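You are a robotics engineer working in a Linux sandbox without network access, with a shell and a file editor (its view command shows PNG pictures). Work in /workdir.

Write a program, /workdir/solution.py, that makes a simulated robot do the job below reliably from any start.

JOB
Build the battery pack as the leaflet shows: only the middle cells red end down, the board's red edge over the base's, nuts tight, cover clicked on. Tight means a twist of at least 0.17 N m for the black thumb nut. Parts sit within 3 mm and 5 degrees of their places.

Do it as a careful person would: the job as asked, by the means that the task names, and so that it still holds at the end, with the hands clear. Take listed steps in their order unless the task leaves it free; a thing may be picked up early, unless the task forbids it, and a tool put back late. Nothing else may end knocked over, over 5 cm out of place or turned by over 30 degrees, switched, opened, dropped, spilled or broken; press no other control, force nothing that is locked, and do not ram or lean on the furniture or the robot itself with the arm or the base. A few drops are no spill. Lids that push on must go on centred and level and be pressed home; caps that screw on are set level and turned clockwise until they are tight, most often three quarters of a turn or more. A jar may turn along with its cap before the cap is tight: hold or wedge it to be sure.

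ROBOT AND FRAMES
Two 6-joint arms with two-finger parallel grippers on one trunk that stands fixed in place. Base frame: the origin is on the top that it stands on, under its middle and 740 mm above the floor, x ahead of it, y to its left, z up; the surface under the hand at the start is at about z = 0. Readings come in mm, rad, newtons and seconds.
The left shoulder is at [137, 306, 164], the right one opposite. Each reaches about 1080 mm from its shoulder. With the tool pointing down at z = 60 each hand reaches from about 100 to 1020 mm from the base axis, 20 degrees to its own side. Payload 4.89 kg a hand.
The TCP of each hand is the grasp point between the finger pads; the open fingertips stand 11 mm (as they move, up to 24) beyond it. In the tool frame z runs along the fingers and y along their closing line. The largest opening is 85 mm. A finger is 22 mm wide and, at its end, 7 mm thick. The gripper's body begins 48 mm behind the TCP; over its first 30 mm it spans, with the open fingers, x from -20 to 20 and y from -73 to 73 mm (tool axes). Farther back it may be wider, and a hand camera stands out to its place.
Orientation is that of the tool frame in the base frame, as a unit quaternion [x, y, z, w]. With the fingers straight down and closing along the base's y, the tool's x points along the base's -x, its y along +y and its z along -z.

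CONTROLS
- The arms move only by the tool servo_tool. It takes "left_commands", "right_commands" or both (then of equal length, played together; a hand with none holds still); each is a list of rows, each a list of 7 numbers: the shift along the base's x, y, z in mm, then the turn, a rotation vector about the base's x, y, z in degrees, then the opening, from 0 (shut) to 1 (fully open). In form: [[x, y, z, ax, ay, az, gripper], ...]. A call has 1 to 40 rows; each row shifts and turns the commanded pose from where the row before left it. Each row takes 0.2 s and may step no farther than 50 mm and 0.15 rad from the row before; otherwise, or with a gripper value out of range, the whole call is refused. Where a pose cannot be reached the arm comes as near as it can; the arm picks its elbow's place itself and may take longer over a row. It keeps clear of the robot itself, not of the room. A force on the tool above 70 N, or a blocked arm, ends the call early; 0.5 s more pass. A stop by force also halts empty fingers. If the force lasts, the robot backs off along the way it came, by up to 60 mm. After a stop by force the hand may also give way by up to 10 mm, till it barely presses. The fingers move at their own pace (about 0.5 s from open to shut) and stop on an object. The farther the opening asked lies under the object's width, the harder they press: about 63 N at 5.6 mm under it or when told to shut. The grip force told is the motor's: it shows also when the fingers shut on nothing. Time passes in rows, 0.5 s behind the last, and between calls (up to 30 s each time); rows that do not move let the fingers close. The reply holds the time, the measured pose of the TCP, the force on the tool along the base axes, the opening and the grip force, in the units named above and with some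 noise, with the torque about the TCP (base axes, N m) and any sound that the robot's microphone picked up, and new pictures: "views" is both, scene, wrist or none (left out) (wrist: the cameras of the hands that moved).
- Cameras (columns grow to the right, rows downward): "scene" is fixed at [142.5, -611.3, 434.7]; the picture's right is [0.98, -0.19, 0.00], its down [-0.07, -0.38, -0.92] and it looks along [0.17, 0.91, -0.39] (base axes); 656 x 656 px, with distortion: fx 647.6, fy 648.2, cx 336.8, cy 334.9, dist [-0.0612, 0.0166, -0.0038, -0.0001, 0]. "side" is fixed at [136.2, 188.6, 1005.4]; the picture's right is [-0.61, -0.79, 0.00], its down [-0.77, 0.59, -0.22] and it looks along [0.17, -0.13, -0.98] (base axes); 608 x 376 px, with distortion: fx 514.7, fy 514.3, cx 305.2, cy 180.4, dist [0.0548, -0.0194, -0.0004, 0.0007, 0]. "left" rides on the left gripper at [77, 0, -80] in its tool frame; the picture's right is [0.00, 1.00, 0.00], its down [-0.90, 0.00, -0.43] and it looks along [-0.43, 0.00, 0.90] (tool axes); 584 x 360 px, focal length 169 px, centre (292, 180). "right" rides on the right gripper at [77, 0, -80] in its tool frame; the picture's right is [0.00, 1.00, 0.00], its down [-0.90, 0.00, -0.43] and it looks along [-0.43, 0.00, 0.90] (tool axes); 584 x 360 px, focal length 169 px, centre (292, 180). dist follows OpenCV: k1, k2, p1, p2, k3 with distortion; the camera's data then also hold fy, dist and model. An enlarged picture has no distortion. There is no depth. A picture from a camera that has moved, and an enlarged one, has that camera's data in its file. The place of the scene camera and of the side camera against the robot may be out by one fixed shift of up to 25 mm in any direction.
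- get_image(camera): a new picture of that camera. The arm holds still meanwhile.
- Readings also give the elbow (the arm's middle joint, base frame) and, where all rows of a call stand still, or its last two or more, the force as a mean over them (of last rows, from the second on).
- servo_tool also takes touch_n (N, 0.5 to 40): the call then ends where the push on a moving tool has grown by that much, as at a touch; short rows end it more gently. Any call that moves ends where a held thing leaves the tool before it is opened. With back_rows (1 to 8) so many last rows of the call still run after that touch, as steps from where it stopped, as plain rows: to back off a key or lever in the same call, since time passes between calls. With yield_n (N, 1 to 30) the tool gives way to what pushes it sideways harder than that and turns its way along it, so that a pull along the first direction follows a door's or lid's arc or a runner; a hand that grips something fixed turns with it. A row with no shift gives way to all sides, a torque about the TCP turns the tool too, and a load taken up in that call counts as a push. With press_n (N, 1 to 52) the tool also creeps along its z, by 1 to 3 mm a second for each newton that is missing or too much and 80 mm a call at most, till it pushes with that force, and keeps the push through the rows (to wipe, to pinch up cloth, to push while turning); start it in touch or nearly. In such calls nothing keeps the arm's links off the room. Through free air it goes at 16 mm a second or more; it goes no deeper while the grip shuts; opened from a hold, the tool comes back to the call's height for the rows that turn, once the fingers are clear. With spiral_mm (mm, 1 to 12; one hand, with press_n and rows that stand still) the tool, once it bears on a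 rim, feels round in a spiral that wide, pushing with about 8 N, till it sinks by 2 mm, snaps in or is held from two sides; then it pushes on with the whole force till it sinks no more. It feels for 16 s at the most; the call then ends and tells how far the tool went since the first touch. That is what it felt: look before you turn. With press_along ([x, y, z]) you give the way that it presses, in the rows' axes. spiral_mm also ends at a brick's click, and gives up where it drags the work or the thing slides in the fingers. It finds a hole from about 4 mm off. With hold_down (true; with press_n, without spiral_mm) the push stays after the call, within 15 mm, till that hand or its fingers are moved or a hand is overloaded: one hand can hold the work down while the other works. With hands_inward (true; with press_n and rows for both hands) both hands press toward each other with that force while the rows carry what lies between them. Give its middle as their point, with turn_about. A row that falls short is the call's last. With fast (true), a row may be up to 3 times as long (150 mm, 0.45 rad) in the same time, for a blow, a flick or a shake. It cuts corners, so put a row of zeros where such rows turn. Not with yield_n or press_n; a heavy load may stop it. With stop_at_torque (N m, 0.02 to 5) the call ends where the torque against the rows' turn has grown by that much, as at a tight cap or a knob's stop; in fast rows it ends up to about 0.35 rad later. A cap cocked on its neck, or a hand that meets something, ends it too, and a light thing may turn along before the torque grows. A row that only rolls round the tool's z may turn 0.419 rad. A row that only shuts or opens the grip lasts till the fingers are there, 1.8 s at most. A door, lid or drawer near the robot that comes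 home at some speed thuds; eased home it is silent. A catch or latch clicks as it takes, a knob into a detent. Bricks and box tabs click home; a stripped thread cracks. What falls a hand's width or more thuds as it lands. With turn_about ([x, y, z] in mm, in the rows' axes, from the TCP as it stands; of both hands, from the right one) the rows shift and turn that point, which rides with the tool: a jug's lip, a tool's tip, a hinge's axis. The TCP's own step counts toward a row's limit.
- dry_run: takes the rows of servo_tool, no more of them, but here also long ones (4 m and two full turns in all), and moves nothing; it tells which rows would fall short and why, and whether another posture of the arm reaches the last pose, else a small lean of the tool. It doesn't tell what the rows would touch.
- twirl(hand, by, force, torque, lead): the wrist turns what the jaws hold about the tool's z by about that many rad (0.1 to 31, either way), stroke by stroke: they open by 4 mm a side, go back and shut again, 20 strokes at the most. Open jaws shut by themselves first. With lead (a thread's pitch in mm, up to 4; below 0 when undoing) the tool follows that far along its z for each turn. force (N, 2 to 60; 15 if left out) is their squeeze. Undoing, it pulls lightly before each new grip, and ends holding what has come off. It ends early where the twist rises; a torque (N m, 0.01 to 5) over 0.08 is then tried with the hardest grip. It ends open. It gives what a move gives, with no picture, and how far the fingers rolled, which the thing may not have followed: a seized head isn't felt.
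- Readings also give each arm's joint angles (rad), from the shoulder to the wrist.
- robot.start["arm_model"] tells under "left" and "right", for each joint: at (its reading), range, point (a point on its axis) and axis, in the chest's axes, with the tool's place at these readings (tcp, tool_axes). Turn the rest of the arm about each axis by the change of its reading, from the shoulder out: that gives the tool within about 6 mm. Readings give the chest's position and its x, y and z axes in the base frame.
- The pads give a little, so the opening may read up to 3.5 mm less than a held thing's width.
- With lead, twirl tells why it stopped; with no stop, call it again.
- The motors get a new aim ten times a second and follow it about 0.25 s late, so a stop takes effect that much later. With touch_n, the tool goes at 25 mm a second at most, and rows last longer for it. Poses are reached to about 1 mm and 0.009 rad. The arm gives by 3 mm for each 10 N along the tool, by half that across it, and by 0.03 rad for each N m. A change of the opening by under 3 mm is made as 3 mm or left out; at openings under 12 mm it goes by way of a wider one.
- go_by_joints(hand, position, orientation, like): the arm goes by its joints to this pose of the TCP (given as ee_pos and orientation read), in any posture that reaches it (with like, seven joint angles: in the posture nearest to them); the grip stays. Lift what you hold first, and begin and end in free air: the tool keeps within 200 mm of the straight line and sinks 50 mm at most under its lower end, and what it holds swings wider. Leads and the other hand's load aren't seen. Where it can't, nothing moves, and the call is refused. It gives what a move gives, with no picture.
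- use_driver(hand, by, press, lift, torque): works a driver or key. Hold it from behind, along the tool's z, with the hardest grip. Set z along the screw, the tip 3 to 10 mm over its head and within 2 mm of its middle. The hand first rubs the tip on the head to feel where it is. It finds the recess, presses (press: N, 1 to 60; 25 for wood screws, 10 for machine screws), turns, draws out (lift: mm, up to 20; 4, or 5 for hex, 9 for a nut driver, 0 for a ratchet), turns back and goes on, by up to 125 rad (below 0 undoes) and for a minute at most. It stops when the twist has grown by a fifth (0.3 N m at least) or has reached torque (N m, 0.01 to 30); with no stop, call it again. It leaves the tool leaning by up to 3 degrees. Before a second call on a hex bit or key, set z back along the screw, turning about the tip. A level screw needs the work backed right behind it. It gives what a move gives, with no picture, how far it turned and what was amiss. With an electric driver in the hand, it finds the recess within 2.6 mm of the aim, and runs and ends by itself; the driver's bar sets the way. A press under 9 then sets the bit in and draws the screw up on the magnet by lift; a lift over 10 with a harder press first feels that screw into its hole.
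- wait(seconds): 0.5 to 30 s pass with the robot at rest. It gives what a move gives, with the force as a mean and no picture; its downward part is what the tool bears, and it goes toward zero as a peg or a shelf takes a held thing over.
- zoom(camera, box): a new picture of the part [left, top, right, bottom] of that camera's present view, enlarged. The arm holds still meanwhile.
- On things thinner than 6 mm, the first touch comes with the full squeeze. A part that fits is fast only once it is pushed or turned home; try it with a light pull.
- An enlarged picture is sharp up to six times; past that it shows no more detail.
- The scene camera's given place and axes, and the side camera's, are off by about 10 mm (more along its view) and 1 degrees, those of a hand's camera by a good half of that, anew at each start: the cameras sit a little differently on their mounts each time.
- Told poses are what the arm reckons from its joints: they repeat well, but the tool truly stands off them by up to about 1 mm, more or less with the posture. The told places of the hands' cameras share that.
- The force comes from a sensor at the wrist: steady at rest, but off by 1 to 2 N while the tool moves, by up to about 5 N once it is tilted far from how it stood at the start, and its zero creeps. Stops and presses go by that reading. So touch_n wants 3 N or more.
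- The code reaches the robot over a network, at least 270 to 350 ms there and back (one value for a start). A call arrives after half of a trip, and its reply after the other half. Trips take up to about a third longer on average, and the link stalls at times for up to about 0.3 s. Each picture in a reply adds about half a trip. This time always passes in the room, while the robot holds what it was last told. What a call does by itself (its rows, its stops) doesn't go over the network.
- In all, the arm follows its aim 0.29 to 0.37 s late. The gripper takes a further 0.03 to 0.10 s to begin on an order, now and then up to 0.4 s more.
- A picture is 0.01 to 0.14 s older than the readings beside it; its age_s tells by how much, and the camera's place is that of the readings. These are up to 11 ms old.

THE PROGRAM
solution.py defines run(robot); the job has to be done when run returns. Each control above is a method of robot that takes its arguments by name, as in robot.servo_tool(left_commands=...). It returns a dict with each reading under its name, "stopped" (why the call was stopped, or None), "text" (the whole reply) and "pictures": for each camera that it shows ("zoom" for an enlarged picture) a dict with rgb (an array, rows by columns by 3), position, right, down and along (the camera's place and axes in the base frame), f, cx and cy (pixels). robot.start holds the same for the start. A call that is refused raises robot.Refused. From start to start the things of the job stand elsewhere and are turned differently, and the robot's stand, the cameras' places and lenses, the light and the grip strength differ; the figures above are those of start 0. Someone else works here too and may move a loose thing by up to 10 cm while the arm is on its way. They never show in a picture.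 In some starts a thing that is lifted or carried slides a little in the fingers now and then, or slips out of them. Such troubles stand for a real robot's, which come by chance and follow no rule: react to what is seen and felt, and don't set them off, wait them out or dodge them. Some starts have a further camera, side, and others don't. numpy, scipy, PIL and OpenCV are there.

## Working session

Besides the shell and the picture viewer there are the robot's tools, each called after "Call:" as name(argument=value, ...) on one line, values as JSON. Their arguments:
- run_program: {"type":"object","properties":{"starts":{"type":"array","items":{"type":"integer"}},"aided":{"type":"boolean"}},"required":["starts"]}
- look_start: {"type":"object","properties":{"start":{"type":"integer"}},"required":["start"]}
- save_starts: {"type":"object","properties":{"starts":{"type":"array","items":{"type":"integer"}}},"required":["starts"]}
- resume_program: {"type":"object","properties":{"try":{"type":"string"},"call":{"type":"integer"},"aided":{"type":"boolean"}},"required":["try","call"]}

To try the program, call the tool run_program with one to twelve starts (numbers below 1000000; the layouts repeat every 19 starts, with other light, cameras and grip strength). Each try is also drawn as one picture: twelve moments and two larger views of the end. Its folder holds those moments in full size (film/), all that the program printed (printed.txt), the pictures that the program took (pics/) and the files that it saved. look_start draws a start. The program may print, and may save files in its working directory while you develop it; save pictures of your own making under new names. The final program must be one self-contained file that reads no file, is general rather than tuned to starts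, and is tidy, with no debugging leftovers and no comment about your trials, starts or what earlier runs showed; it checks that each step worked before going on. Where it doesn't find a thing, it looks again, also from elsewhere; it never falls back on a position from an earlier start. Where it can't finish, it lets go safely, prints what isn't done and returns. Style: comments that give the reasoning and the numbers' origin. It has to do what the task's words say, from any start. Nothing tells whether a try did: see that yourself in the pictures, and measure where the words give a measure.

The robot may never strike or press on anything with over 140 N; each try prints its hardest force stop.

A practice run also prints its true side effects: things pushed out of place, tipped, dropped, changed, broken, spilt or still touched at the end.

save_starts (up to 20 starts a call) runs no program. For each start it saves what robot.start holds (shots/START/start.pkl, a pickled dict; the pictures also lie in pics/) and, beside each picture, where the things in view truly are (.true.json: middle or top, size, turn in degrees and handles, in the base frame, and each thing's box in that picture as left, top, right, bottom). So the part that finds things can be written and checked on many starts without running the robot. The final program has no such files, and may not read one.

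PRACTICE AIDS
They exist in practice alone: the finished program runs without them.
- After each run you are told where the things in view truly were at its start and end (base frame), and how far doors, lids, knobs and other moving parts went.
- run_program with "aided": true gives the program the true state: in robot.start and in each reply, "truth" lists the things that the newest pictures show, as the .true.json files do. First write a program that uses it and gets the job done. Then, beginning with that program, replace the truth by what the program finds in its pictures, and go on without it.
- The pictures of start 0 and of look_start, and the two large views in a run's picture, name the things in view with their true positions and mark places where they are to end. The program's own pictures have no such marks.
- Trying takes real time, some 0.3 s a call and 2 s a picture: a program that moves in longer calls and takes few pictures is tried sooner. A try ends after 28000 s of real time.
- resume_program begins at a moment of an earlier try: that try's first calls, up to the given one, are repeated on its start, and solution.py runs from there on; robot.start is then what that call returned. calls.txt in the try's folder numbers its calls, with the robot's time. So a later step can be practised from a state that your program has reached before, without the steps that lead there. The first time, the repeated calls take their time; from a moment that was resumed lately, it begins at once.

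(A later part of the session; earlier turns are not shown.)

```bash
cd /workdir && cat src/a_core.py src/b_arm.py src/d_zhand.py; cat dev.py; cat exp/devrun.py; cat exp/drops.py
```

```text
"""Builds the battery pack of the leaflet with two arms and their hand cameras.

All lengths are in mm, angles in rad unless they go through radians(), forces in N.
A pose is a 4 x 4 matrix. Sizes of parts and of the gripper were measured in enlarged
pictures from several sides.
"""
import itertools
from copy import copy
from functools import cached_property, lru_cache
from math import acos, atan2, ceil, cos, pi, radians, sin, tan

import cv2
import numpy as np
from numpy.linalg import inv, norm
from scipy import ndimage
from scipy.sparse.csgraph import connected_components
from scipy.spatial import KDTree
from scipy.spatial.transform import Rotation

X, Y, Z = np.eye(3)


class Trouble(Exception):
    """A step did not go as planned; the caller looks again and retries."""


class GiveUp(Exception):
    """A step can't be done, and trying again would not help."""


# ---------------------------------------------------------------------------------------
# Poses
# ---------------------------------------------------------------------------------------

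def shift(x=0.0, y=0.0, z=0.0):
    T = np.eye(4)
    T[:3, 3] = x, y, z
    return T


def turn(rotvec):
    T = np.eye(4)
    T[:3, :3] = cv2.Rodrigues(np.array(rotvec, float))[0]
    return T


def frame(x_axis, y_axis, z_axis, origin):
    T = np.eye(4)
    T[:3] = np.column_stack([x_axis, y_axis, z_axis, origin])
    return T


def small_move(v):
    """The pose change for six numbers: a shift, then a rotation vector."""
    return shift(*v[:3]) @ turn(v[3:])


def rotvec_of(T):
    return Rotation.from_matrix(T[:3, :3]).as_rotvec()


def apply(T, points):
    """Many points moved by one pose, or one point by many."""
    return np.asarray(points) @ np.swapaxes(T[..., :3, :3], -1, -2) + T[..., :3, 3]


def placed(T, point):
    """T's orientation at another point."""
    return shift(*(np.asarray(point) - T[:3, 3])) @ T


def raised(T, height):
    return shift(z=height) @ T


def unit(v):
    return v / np.maximum(norm(v, axis=-1, keepdims=True), 1e-9)


def swing(a, b):
    """The shortest rotation that takes direction a to direction b."""
    axis = np.cross(a, b)
    return turn(unit(axis) * atan2(norm(axis), np.dot(a, b)))


def yaw_of(T):
    return atan2(T[1, 0], T[0, 0])


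def angle_between(A, B):
    return acos(min(1.0, max(-1.0, ((A[:3, :3] * B[:3, :3]).sum() - 1) / 2)))


def apart(A, B):
    """Distance and angle between two poses."""
    return norm(A[:3, 3] - B[:3, 3]), angle_between(A, B)


def pointing_down(point, yaw=0.0):
    """Tool pose with the fingers down; at yaw 0 the camera is on the robot's side."""
    return shift(*point) @ turn(Z * yaw) @ turn(Y * pi)


# ---------------------------------------------------------------------------------------
# Arms
# ---------------------------------------------------------------------------------------

JOINTS = [0, 1, 3, 4, 5, 6]      # the third of the seven readings is no real joint
FULL_OPENING = 85.0
ROW_MM, ROW_RAD = 42.0, 0.13     # a little under the 50 mm and 0.15 rad that a row may step


def between(A, B, share, roll):
    """A pose on the straight way from A to B that rolls by `roll` about the tool's z."""
    lean = rotvec_of(swing(A[:3, 2], B[:3, 2]))
    point = A[:3, 3] + share * (B[:3, 3] - A[:3, 3])
    return placed(turn(lean * share) @ A @ turn(Z * roll * share), point)


def roll_between(A, B):
    return yaw_of(inv(swing(A[:3, 2], B[:3, 2]) @ A) @ B)


class Arm:
    """One arm: its kinematics, its last readings and its plain moves."""

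    def __init__(self, robot, side):
        self.robot, self.side = robot, side
        self.sign = 1 if side == "left" else -1
        start = robot.start
        model = start["arm_model"][side]
        chest = frame(*start["chest axes"], start["chest position"])
        self.q_model = np.array(model["at"])[JOINTS]
        self.limits = np.array(model["range"])[JOINTS]
        self.points = apply(chest, np.array(model["point"])[JOINTS])
        self.axes = unit(np.array(model["axis"])[JOINTS] @ chest[:3, :3].T)
        self.tool_model = chest @ frame(*model["tool_axes"], model["tcp"])
        self.clicked = False                 # whether a catch was heard since this was reset
        self.read(start)
        self.opening = FULL_OPENING          # the commanded opening
        self.told_mount = inv(self.pose) @ told_pose(start["pictures"][side])
        self.focal = start["pictures"][side]["f"]
        self.camera_error = np.eye(4)        # true camera pose in the told camera's frame
        self.cast = 0                        # the camera's colour cast
        self.refused = []                    # poses that proved out of its reach

    def read(self, reply):
        side = self.side
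        rotation = Rotation.from_quat(reply[side + "_orientation"]).as_matrix()
        self.pose = frame(*rotation.T, reply[side + "_ee_pos"])
        self.q = np.array(reply[side + "_joint angles"])[JOINTS]
        self.width = reply[side + "_grip_width"]
        self.force = np.array(reply[side + "_wrist_force"])
        self.moment = np.array(reply[side + "_moment"])
        self.stopped, self.text = reply["stopped"], reply["text"]
        heard = self.text.partition("heard:")[2].partition("\n")[0]
        self.clicked |= "snap" in heard or "click" in heard
        for report in ("leant on something", "out of reach"):
            if report in self.text:
                self.stopped = self.stopped or report
                self.refused.append(self.pose)

    @property
    def roll(self):
        """The wrist's angle, counted about the tool's z on either arm."""
        return self.q[5] * np.sign(self.axes[5] @ self.tool_model[:3, 2])

    def forward(self, q):
        """Tool pose, joint points and joint axes at the joint angles q."""
        T, points, axes = np.eye(4), [], []
        for point, axis, angle in zip(self.points, self.axes, q - self.q_model):
            points.append(apply(T, point))
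            axes.append(T[:3, :3] @ axis)
            step = turn(axis * angle)
            step[:3, 3] = point - step[:3, :3] @ point
            T = T @ step
        return T @ self.tool_model, np.array(points), np.array(axes)

    def inverse(self, T, q):
        """Joint angles for T in the posture of the nearby angles q, or None."""
        for _ in range(12):
            now, points, axes = self.forward(q)
            miss = T[:3, 3] - now[:3, 3]
            twist = cv2.Rodrigues(T[:3, :3] @ now[:3, :3].T)[0].ravel()
            if norm(miss) < 1 and norm(twist) < 0.005:
                margin = np.minimum(q - self.limits[:, 0], self.limits[:, 1] - q)
                # Near a straight elbow or wrist the joints would race.
                bent = q[2] > 0.3 and abs(sin(q[4])) > 0.25
                return q if margin.min() > 0.05 and bent else None
            jacobian = np.vstack([np.cross(axes, now[:3, 3] - points).T, axes.T])
            step = np.linalg.lstsq(jacobian, np.r_[miss, twist], rcond=None)[0]
            q = q + step * min(1.0, 0.5 / np.abs(step).max())
        return None

    def line(self, A, q, B):
        """Poses and joint angles along the straight way from A to B, or None.

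        The wrist cannot go round and round, so the roll may have to go the long way."""
        short = roll_between(A, B)
        lean = norm(rotvec_of(swing(A[:3, 2], B[:3, 2])))
        for roll in sorted((short, short - 2 * pi, short + 2 * pi), key=abs):
            count = max(1, ceil(apart(A, B)[0] / 80), ceil((abs(roll) + lean) / 0.5))
            way, angles = [], q
            for i in range(1, count + 1):
                T = between(A, B, i / count, roll)
                angles = self.inverse(T, angles)
                if angles is None:
                    break
                way.append((T, angles))
            else:
                return way
        return None

    def rows(self, poses, row_mm, row_rad):
        """Rows for servo_tool that lead from the measured pose through the poses."""
        rows, last = [], self.pose
        for T in poses:
            move, rotvec = T[:3, 3] - last[:3, 3], rotvec_of(T @ inv(last))
            count = max(1, ceil(norm(move) / row_mm), ceil(norm(rotvec) / row_rad))
            row = [*(move / count), *np.degrees(rotvec / count), self.opening / FULL_OPENING]
            rows += [[float(v) for v in row]] * count
            last = T
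        return rows

    def still(self, count):
        return [[0.0] * 6 + [self.opening / FULL_OPENING]] * count

    def send(self, rows, **options):
        """Plays the rows; tells whether nothing stopped them."""
        for first in range(0, len(rows), 40):
            commands = {self.side + "_commands": rows[first:first + 40]}
            self.read(self.robot.servo_tool(**commands, views="none", **options))
            if self.stopped:
                return False
        return True

    def follow(self, poses, row_mm=ROW_MM):
        """Goes through the poses in free air."""
        self.send(self.rows(poses, row_mm, ROW_RAD) + self.still(2))      # the arm lags by 1/3 s
        distance, angle = apart(self.pose, poses[-1])
        if self.stopped or distance > 8 or angle > 0.06:
            raise Trouble(f"the {self.side} arm did not get through: {self.stopped or 'it fell short'}")

    def feel(self, move, force, row_mm=4.0):
        """Shifts the tool till the push has grown by the force; tells whether it got all the way.

        It is one call, since each call measures the growth from its own start."""
        count = int(np.clip(ceil(norm(move) / row_mm), 1, 38))
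        rows = self.rows([shift(*move) @ self.pose], norm(move) / count + 1e-6, 1)
        return self.send(rows + self.still(2), touch_n=force)

    def settle(self, T, within=0.3):
        """Comes down to T. Each move to the side lands some 0.3 mm off at random, whereas a
        plain descent keeps its line, so the hand corrects only till it has had a good landing."""
        self.follow([raised(T, 10)], 15)
        idle = self.force
        for height in (8, 6, 4, 2, 6, 4, 2):
            if norm(T[:2, 3] - self.pose[:2, 3]) < within and apart(T, self.pose)[1] < 0.02 * within:
                break
            self.follow([raised(T, height)])
            within *= 1.1
            if norm(self.force - idle) > 7:
                self.relax()
                raise Trouble(f"the {self.side} hand met something on its way down")
        self.follow([raised(self.pose, T[2, 3] - self.pose[2, 3])])

    def rolls(self, angle, row_rad=0.41):
        """Rows that only roll about the tool's z, which may be 0.419 rad long."""
        count = max(1, ceil(abs(angle) / row_rad))
        return self.rows([self.pose @ turn(Z * angle / count)], 1, 1) * count

    def give(self, force):
        """How far the tool yields to a force: by the stated figures, and by 0.29 mrad a N m in
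        each of the three big joints, as measured in presses."""
        tool, points, axes = self.forward(self.q)
        levers, along = np.cross(axes, tool[:3, 3] - points)[:3], tool[:3, 2]
        return 0.15 * (force + along * (along @ force)) + 0.29e-6 * levers.T @ levers @ force

    def push(self, force, rows, **options):
        """Plays rows while it presses straight down; the push stays. It aims a little inward,
        as the bending arm would else shove the work outward."""
        along = -Z if "spiral_mm" in options else unit(self.give(-Z))
        return self.send(rows, press_n=force, press_along=along.tolist(), **options)

    def nudge(self, move):
        self.send(self.rows([shift(*move) @ self.pose], 4, 1) + self.still(3))

    def relax(self):
        """Takes a push off, as the arm would lunge when it lets go."""
        if self.force[2] > 1.5:
            self.nudge(self.give((self.force[2] - 1) * Z))

    def press(self, force, rows, tipping=0 * X, **options):
        """Presses straight down for a while; gives the height that it got down to.

        A hard push is built up in steps. The tool creeps the faster the more force is missing,
        and would else overshoot as a part comes home.

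        tipping: the direction in which a plug that is half in can lean over, which jams it.
        The push then slants as the plug does, and the fingers right it till it has clicked.
        Its lever is 20 mm, of which the arm's own give accounts for some 8."""
        idle, move = self.force, 0 * X
        for step in range(20, force - 4, 5):
            self.push(step, self.rows([shift(*move) @ self.pose], 4, 1) + self.still(4))
            slant = 0 if self.clicked else (self.force - idle) @ tipping / step
            move = -np.clip(12 * slant, -1.2, 1.2) * tipping
        self.push(force, self.still(rows), **options)
        note("press", force, self.text)
        height = self.pose[2, 3]
        self.relax()
        return height

    def grip(self, opening):
        self.opening = float(np.clip(opening, 0, FULL_OPENING))
        self.send(self.still(1))

    def clear_of_robot(self, poses):
        """Asks the robot whether this way keeps clear of its own body and other arm."""
        try:
            reply = self.robot.dry_run(**{self.side + "_commands": self.rows(poses, 1e4, 1.5)})
        except self.robot.Refused:
            return False
        return "fall short" not in reply["text"]

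    def was_refused(self, T):
        return any(norm(T[:2, 3] - other[:2, 3]) < 15 and angle_between(T, other) < 0.15 for other in self.refused)


# ---------------------------------------------------------------------------------------
# The gripper, in the tool frame
# ---------------------------------------------------------------------------------------

def fingertip(opening):
    """How far the fingertips stand beyond the TCP. They swing on links of 57 mm, which
    gives the stated 11 mm when open and about 24 mm when nearly shut."""
    return (57.15 ** 2 - (opening / 2 - 5) ** 2) ** 0.5 - 32.5


def link(a, b, half_width, half_thickness):
    """A box between two (y, z) points of the tool frame."""
    a, b = np.r_[0, a], np.r_[0, b]
    along = unit(b - a)
    return Solid(frame(X, np.cross(along, X), along, (a + b) / 2),
                 [half_width, half_thickness, norm(b - a) / 2 + half_thickness])


def finger_solids(opening):
    """The pads, their backing and the links, in the tool frame."""
    tip, inner, solids = fingertip(opening), opening / 2, []
    for s in (-1, 1):
        solids += [block((-11, 11), (s * inner, s * (inner + 7)), (tip - 38, tip)),
                   block((-8, 8), (s * (inner + 7), s * (inner + 13.5)), (tip - 38, tip - 6.5)),
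                   link((s * (inner + 8), tip - 45), (s * (inner + 26), tip - 51), 14, 7),
                   link((s * (inner + 26), tip - 51), (s * (56 + opening / 8), tip - 88 - opening / 7), 14, 8),
                   link((s * (inner + 8), tip - 45), (s * 13, -78), 19, 6.5)]
    return solids


def open_pads():
    """The edges of the fully open pads that the hand's own camera sees, in the tool frame:
< truncated lines 361-375 >
...lock((35, 75), (-6, 6), (-124, -92))]


import glob,pickle,sys,numpy as np,cv2
exec(''.join(open(f).read() for f in sorted(glob.glob('/workdir/src/*.py'))))
from mos import mos
class FakeRobot:
    def __init__(s,start): s.start=start
def load(run):
    d=pickle.load(open(glob.glob(f'/workdir/runs/{run}/data.pkl')[0],'rb'))
    arms={s:Arm(FakeRobot(d['start']),s) for s in('left','right')}
    pics=[]
    for x in d['data']:
        arms[x['side']].width=x['width'];p=Picture(arms[x['side']],x['pic']);p.tag=x['tag'];p.width=x['width'];p.said=x['pose'];pics.append(p)
    return arms,pics
np.set_printoptions(precision=2,suppress=True,linewidth=170)

def draw(p,items,k=1,others=()):
    im=cv2.resize(p.rgb[...,::-1],None,fx=k,fy=k,interpolation=cv2.INTER_CUBIC)
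    for shape,T in items:
        m=EdgeMatch(p,shape,T,0.5,others)
        for u,f,o in zip(p.project(apply(T,m.local)),m.found,m.offsets):
            cv2.circle(im,tuple(int(v) for v in ((u+.5)*k-.5)*8),int(6*k**.5),(0,255,0) if f and abs(o)<1 else (255,0,255),-1,cv2.LINE_AA,3)
    return im
def ortho(p,T,xs,ys,s):
    x,y=np.meshgrid(np.arange(*xs,s),np.arange(*ys,s)[::-1])
    return sample(p.rgb,p.project(apply(T,np.dstack([x,y,0*x]))))[...,::-1].copy()
def dims(P,build,par,prior,rounds=4,reach=(2,1.2,.8,.5),fixed=(),each=False):
    par=dict(par);T=prior.T
    for rc in reach:
        T,sc=fit(P,build(**par),prior,(max(rc,1),rc),T=T)
        Ts=[fit([p],build(**par),Prior(T,[.3,.3,.1],[.1,.1,.2]),(rc,))[0] if each else T for p in P]
        def cost(par):
            sh=build(**par);c=[]
            for p,t in zip(P,Ts):
                m=EdgeMatch(p,sh,t,rc);s=max(.6,.4*rc*m.px_per_mm)
                c.extend(np.where(m.found,1-1/(1+(m.offsets/s)**2),1))
            return np.mean(c)
        for k in par:
            if k in fixed: continue
            ds=np.linspace(-rc,rc,11);cs=np.array([cost({**par,k:par[k]+d}) for d in ds]);i=int(np.clip(cs.argmin(),2,8))
            a=np.polyfit(ds[i-2:i+3],cs[i-2:i+3],2);par[k]+=np.clip(-a[1]/2/a[0],ds[i-1],ds[i+1]) if a[0]>0 else ds[cs.argmin()]
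    T,sc=fit(P,build(**par),prior,(.5,),T=T)
    print({k:round(float(v),2) for k,v in par.items()},'T',T[:3,3],np.degrees(rotvec_of(T)),'score %.2f'%sc)
    return par,T
import inspect
def defaults(f): return {k:v.default for k,v in inspect.signature(f).parameters.items()}

def survey_of(n):
    r=glob.glob(f'/workdir/runs/01[12]_start{n}')[0]
    arms,pics=load(r.split('/')[-1])
    cal=pickle.load(open(r+'/cal.pkl','rb'))
    for a in arms.values(): a.camera_error=cal[a.side]; a.cast=colour_cast([p for p in pics if p.arm is a])
    truth=list(pickle.load(open(r+'/data.pkl','rb'))['truth'].values())
    return arms,pics,truth

import json
def file_pic(path):
    d=json.load(open(path+'.json'));d['rgb']=cv2.imread(path+'.png')[...,::-1].copy();return d

KINDS={k.name:k for k in NEEDED}
def crops(pics,kind,T,n=4,size=220,k=3):
    out=[]
    for p in best_views(pics,kind,apply(T,kind.blot))[0][:n]:
        im=draw(p,[(kind.shape,T)],k);c=p.project(apply(T,kind.middle))*k
        r=int(max(60,1.3*k*kind.radius*p.f/norm(T[:3,3]-p.camera[:3,3])))
        out.append(cv2.resize(cv2.getRectSubPix(im,(2*r,2*r),tuple(map(float,c))),(size,size),interpolation=cv2.INTER_AREA))
    return out+[np.zeros((size,size,3),np.uint8)]*(n-len(out))

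def cloud_image(cl,known):
    im=np.zeros((700,1080,3),np.uint8)
    for p in known:
        for x,y,z in p.skin: im[int(np.clip(639-x,0,699)),int(np.clip(599-y,0,1079))]=140
    cl=cl[np.argsort(cl[:,2])];col=cv2.applyColorMap(np.uint8(np.clip(np.sqrt(cl[:,2]/200),0,1)*255)[:,None],cv2.COLORMAP_TURBO)[:,0]
    for (x,y,z),c in zip(cl,col): cv2.circle(im,(int(599-y),int(639-x)),2,tuple(map(int,c)),-1)
    return im
def stored(n):
    return pickle.load(open(f'/tmp/cloud{n}.pkl','rb')),[Part(KINDS[k],T) for k,T in pickle.load(open(f'/tmp/known{n}.pkl','rb'))]

class KeptArm: pass
def kept(path):
    d=pickle.load(open(path,'rb'));a=KeptArm();a.camera_error=d['err'];a.cast=d.get('cast',0);a.width=d['width'];a.told_mount=inv(d['tool'])@d['told']
    T=d['told'];p=Picture(a,dict(rgb=d['rgb'],f=d['f'],cx=d['centre'][0]+.5,cy=d['centre'][1]+.5,right=T[:3,0],down=T[:3,1],along=T[:3,2],position=T[:3,3]))
    p.before,p.after,p.name=d['before'],d['after'],path.split('/')[-1][:-4];return p
def crop(p,point,r,items=(),size=500):
    c=p.project(point);rp=r*p.f/norm(point-p.camera[:3,3]);k=size/2/rp
    M=np.array([[k,0,size/2-k*c[0]],[0,k,size/2-k*c[1]]]);im=cv2.warpAffine(p.rgb[...,::-1].copy(),M,(size,size),flags=cv2.INTER_CUBIC)
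    for shape,T in items:
        m=EdgeMatch(p,shape,T,0.5)
        for u,f,o in zip(p.project(apply(T,m.local)),m.found,m.offsets):
            cv2.circle(im,tuple(int(v) for v in (M@[*u,1])*8),12,(0,255,0) if f and abs(o)<1 else (255,0,255),-1,cv2.LINE_AA,3)
    return im

def ckpt(path):
    g=globals();d={'kind'+k.name:k for k in NEEDED};d.update({f'step{i}':s for i,s in enumerate(STEPS)})
    d.update({k:v for k,v in g.items() if isinstance(v,type)});d['robot']=None
    class U(pickle.Unpickler):
        def persistent_load(s,k): return d[k]
    return U(open(path,'rb')).load()[1]
def bench_image(b,extra=()):
    im=cloud_image(b.bench.columns.data,b.bench.parts)
    for pts in extra:
        for x,y,z in pts: cv2.circle(im,(int(599-y),int(639-x)),1,(255,255,255) if z<60 else (255,0,255),-1)
    return im

def unpack(d):
    a=KeptArm();a.camera_error=d['err'];a.cast=d.get('cast',0);a.width=d['width'];a.told_mount=inv(d['tool'])@d['told'];T=d['told']
    return Picture(a,dict(rgb=d['rgb'],f=d['f'],cx=d['centre'][0]+.5,cy=d['centre'][1]+.5,right=T[:3,0],down=T[:3,1],along=T[:3,2],position=T[:3,3]))
class Drop:
        d=pickle.load(open(path,'rb'));s.name=path.split('_start')[1].replace('/drop','.')[:-4];s.kind=KINDS[d['kind']];s.truth=d['truth'];s.c=np.array(s.truth['centre']);s.seen=d['seen'];s.was=d['was']
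        s.wide=[unpack(p) for p in d['wide']];s.close=[unpack(p) for p in d['close']];s.known=[Part(KINDS[k],T) for k,T in d['known']]
def drops(kinds=None,run='046'):
    for f in sorted(glob.glob(f'/workdir/runs/{run}_start*/drop*.pkl')):
        d=Drop(f)
        if not kinds or d.kind.name in kinds: yield d
# ---- development wrapper
import pickle, io, os, json, time, traceback
CFG = json.load(open('/workdir/cfg.json'))
LOG = open('log.txt', 'w'); NOTE = open('notes.txt', 'w')
np.set_printoptions(precision=2, suppress=True, linewidth=200)
class Spy:
    def __init__(s, robot): s.r = robot; s.n = 0; s.start = robot.start; s.Refused = robot.Refused; s.t = 0; s.truths = []
    def __getattr__(s, name):
        f = getattr(s.r, name)
        def call(**k):
            s.n += 1
            a = {x: (f'{len(v)} rows sum {np.array(v)[:, :6].sum(0)} g{v[-1][6]*85:.1f}' if x.endswith('commands') else v) for x, v in k.items() if x != 'views'}
            try: r = f(**k)
            except s.Refused as e: print(s.n, name, a, 'REFUSED', e, file=LOG, flush=True); raise
            s.t = r.get('time_s', s.t); s.truths.append(r.get('truth')) if name == 'zoom' and r.get('truth') else 0
            side = k.get('hand') or ('left' if 'left_commands' in k else 'right')
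            keep = [l for l in r['text'].split('\n') if not l.startswith(('left_', 'right_', 'chest', 'time_s')) and 'joints allow' not in l or l.startswith(tuple(side + x for x in ('_ee_pos', '_wrist_f', '_moment', '_grip_w')))]
            print(s.n, f'{s.t:.0f}s w{time.time() - T00:.0f}', name, a, '=>', ' | '.join(keep) if name != 'zoom' else '', file=LOG, flush=True)
            return r
        return call
SPY = None; T00 = time.time()
def note(*a):
    if len(a) >= 6 and isinstance(a[4], np.ndarray) and a[4].shape == (4, 4):
        A, B = a[4], a[5]; R = a[8][:3, :3] if len(a) > 8 else np.eye(3)
        s = f'{a[0]} {a[1]} {a[2]:.2f} {a[3]:.2f} at {B[:3,3].round(1)} d {(B[:3,3]-A[:3,3])@R} r {np.degrees(rotvec_of(B@inv(A)))@R}'
        if len(a) > 6:
            p = a[6]; im = p.rgb[..., ::-1].copy(); m = EdgeMatch(p, a[7].shape, B, 0.5)
            for u, f, o in zip(p.project(apply(B, m.local)), m.found, m.offsets):
                cv2.circle(im, tuple(int(v) for v in u * 8), 8, (0, 255, 0) if f and abs(o) < 1.2 else (255, 0, 255), -1, cv2.LINE_AA, 3)
            name = f'n{SPY.n:04d}_{a[0].replace(" ","")}_{a[7].name}'
            cv2.imwrite(name + '.jpg', im)
            if CFG.get('keep'): pickle.dump(dict(rgb=p.rgb, f=p.f, centre=p.centre, told=p.told, tool=p.tool, err=p.arm.camera_error, cast=p.arm.cast, width=p.arm.width, before=A, after=B), open(name + '.pkl', 'wb'))
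    else:
        s = ' '.join(f'{x:.2f}' if isinstance(x, float) else (' | '.join(l for l in x.split('\n') if not l.startswith(('left_', 'right_', 'chest', 'time_s')) and 'joints allow' not in l) if isinstance(x, str) else str(x)) for x in a)
    print(SPY.n, f'{SPY.t:.0f}s w{time.time() - T00:.0f}', s, file=NOTE, flush=True)
def singles():
    d = {'kind' + k.name: k for k in NEEDED}; d.update({f'step{i}': s for i, s in enumerate(STEPS)})
    d.update({k: v for k, v in globals().items() if isinstance(v, type) and v.__module__ == Arm.__module__})
    d['robot'] = SPY
    return d
def save(b, name):
    ids = {id(v): k for k, v in singles().items()}
    class P(pickle.Pickler):
        def persistent_id(s, o): return ids.get(id(o))
    P(open(name + '.ckpt', 'wb')).dump((SPY.n, b)); print(SPY.n, 'CHECKPOINT', name, file=NOTE, flush=True)
def restore(path):
    d = singles()
    class U(pickle.Unpickler):
        def persistent_load(s, k): return d[k]
    SPY.n, b = U(open(path, 'rb')).load(); return b
def run(robot):
    global SPY
    SPY = Spy(robot); t0 = time.time()
    try:
        if CFG.get('resume'):
            b = restore(CFG['resume']); b.__dict__.setdefault('tight', []); b.__dict__.setdefault('landed_early', False); b.bench.__dict__.setdefault('blocked', []); [(a.__dict__.setdefault('clicked', False), a.__dict__.setdefault('cast', 0)) for a in b.arms]; b.pack.kind = pack_kind(b.done); [p.__dict__.setdefault('stopovers', []) for p in b.bench.parts]; exec(CFG.get('fix', ''), dict(globals(), b=b)); r = SPY.wait(seconds=0.5)
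            if CFG.get('call'): SPY.n = CFG['call'] + 1; [a.read(r) for a in b.arms]
            assert all(norm(a.pose[:3, 3] - r[a.side + '_ee_pos']) < 2 for a in b.arms), 'checkpoint does not match'
        else: b = Builder(SPY); b.persist(b.take_stock); note('stock', [(p.kind.name, p.middle.round().tolist()) for p in b.bench.parts]); save(b, 'stock'); b.persist(b.place_base); save(b, 's00')
        if CFG.get('exec'): exec(open(CFG['exec']).read(), dict(globals(), b=b)); return
        for step in STEPS[len(b.done):CFG.get('until', 99)]:
            b.persist(b.attempt, step); save(b, f's{len(b.done):02d}')
        if len(b.done) == len(STEPS): b.withdraw(); print('BUILT')
    except Exception: print(traceback.format_exc()[-700:])
    finally: print('calls', SPY.n, 'sim', round(SPY.t), 'wall', round(time.time() - t0))
def main():
    rng = np.random.default_rng(int(abs(b.pack.pose[0, 3] * 1000)))
    WORD = dict(module='balance module', fuse='blade fuse', nut='thumb nut', board='contact board', spacer='blue spacer', cell='teal cell', holder='cell holder', cover='cover')
    def things():
        out = {}
        for t in SPY.truths:
            for x in (t['things'] if isinstance(t, dict) else t): out[x['name'], tuple(x['centre'])] = x
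        return list(out.values())
    def packed(p): return dict(rgb=p.rgb, f=p.f, centre=p.centre, told=p.told, tool=p.tool, err=p.arm.camera_error, cast=p.arm.cast, width=p.arm.width)
    dead = []
    order = [MODULE, NUT, BOARD, FUSE, SPACER, NUT, CELL, MODULE, HOLDER, CELL, SPACER, BOARD, MODULE, FUSE, CELL, HOLDER, COVER, COVER]
    for number, kind in enumerate(order):
        if time.time() - T00 > 2100: break
        try:
            parts = [p for p in b.loose(kind) if p not in dead]
            ok = False
            for _ in range(2):
                transfer = parts and Planner(b, b.bench, parts[:3], None, 2).begin()
                if not transfer: break
                part, pick, put, _ = transfer
                ok = b.pick_up(part, pick)
                if ok: break
            if not ok: note('skip', kind.name); continue
            arm = b.arm
            for _ in range(12):
                if rng.random() < 0.6 and kind is not COVER:
                    pts = b.bench.columns.data; pts = pts[(pts[:, 2] > 12) & (pts[:, 0] > 150) & (pts[:, 0] < 440) & (abs(pts[:, 1]) < 330)]
                    if rng.random() < 0.5 or not len(pts):
                        o = [p for p in b.bench.parts if p is not part and p.kind in (BASE, HOLDER, BOARD)]; pts = o[rng.integers(len(o))].skin
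                    xy = pts[rng.integers(len(pts)), :2]
                else: xy = rng.uniform([170, -200], [420, 280])
                T = turn(rng.normal(size=3) * [.2, .2, 0]) @ arm.pose
                low = apply(T, b.load())[:, 2].min()
                T = placed(T, [*xy, T[2, 3] - low + rng.uniform(70, 115)])
                if b.travel(T): break
            if b.held is not None:
                v = rng.normal(size=2) * 5
                b.held = None; part.pose = arm.pose @ b.in_hand
                arm.opening = min(85, arm.width + 25); arm.send([[*map(float, v), 0, 0, 0, 0, arm.opening / 85]] + arm.still(10))
        except Trouble as e:
            note('TROUBLE', e); b.lost.clear()
            if 'slipped' not in str(e):
                b.back_off(); dead.append(part) if not b.held else b.set_aside(); continue
        try:
            SPY.truths.clear(); wide = b.look_round(part.middle); seen = things()
            known = [p for p in b.bench.parts if p is not part]
            c = [x for x in seen if WORD[kind.name] in x['name'] and all(norm(p.middle - x['centre']) > 8 for p in known if p.kind is kind)]
            if not c: note('vanished', kind.name); b.bench.parts.remove(part); continue
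            t = min(c, key=lambda x: norm((part.middle - x['centre'])[:2]))
            close = b.look_round(np.array(t['centre']), kind.radius + 10)
            pickle.dump(dict(kind=kind.name, truth=t, seen=seen, was=part.pose, wide=[packed(p) for p in wide], close=[packed(p) for p in close], known=[(p.kind.name, p.pose) for p in known]), open(f'drop{number:02d}.pkl', 'wb'))
            found = find(wide, kind, 1, known, 0.1); good = bool(found) and norm(found[0].middle - t['centre']) < 6
            note('DROP', number, kind.name, t['centre'], t.get('tilt'), t.get('foot_top_z'), 'went', round(norm((part.middle - t['centre'])[:2])), 'found' if good else 'WRONG' if found else 'missed', found and kind.rest_number(found[0].pose))
            if good: part.pose = found[0].pose
            else: part.pose = shift(*t['centre'] - part.middle) @ part.pose; dead.append(part)
        except Trouble as e: note('TROUBLE', e); b.back_off(); dead.append(part)
    b.withdraw()
main()
```

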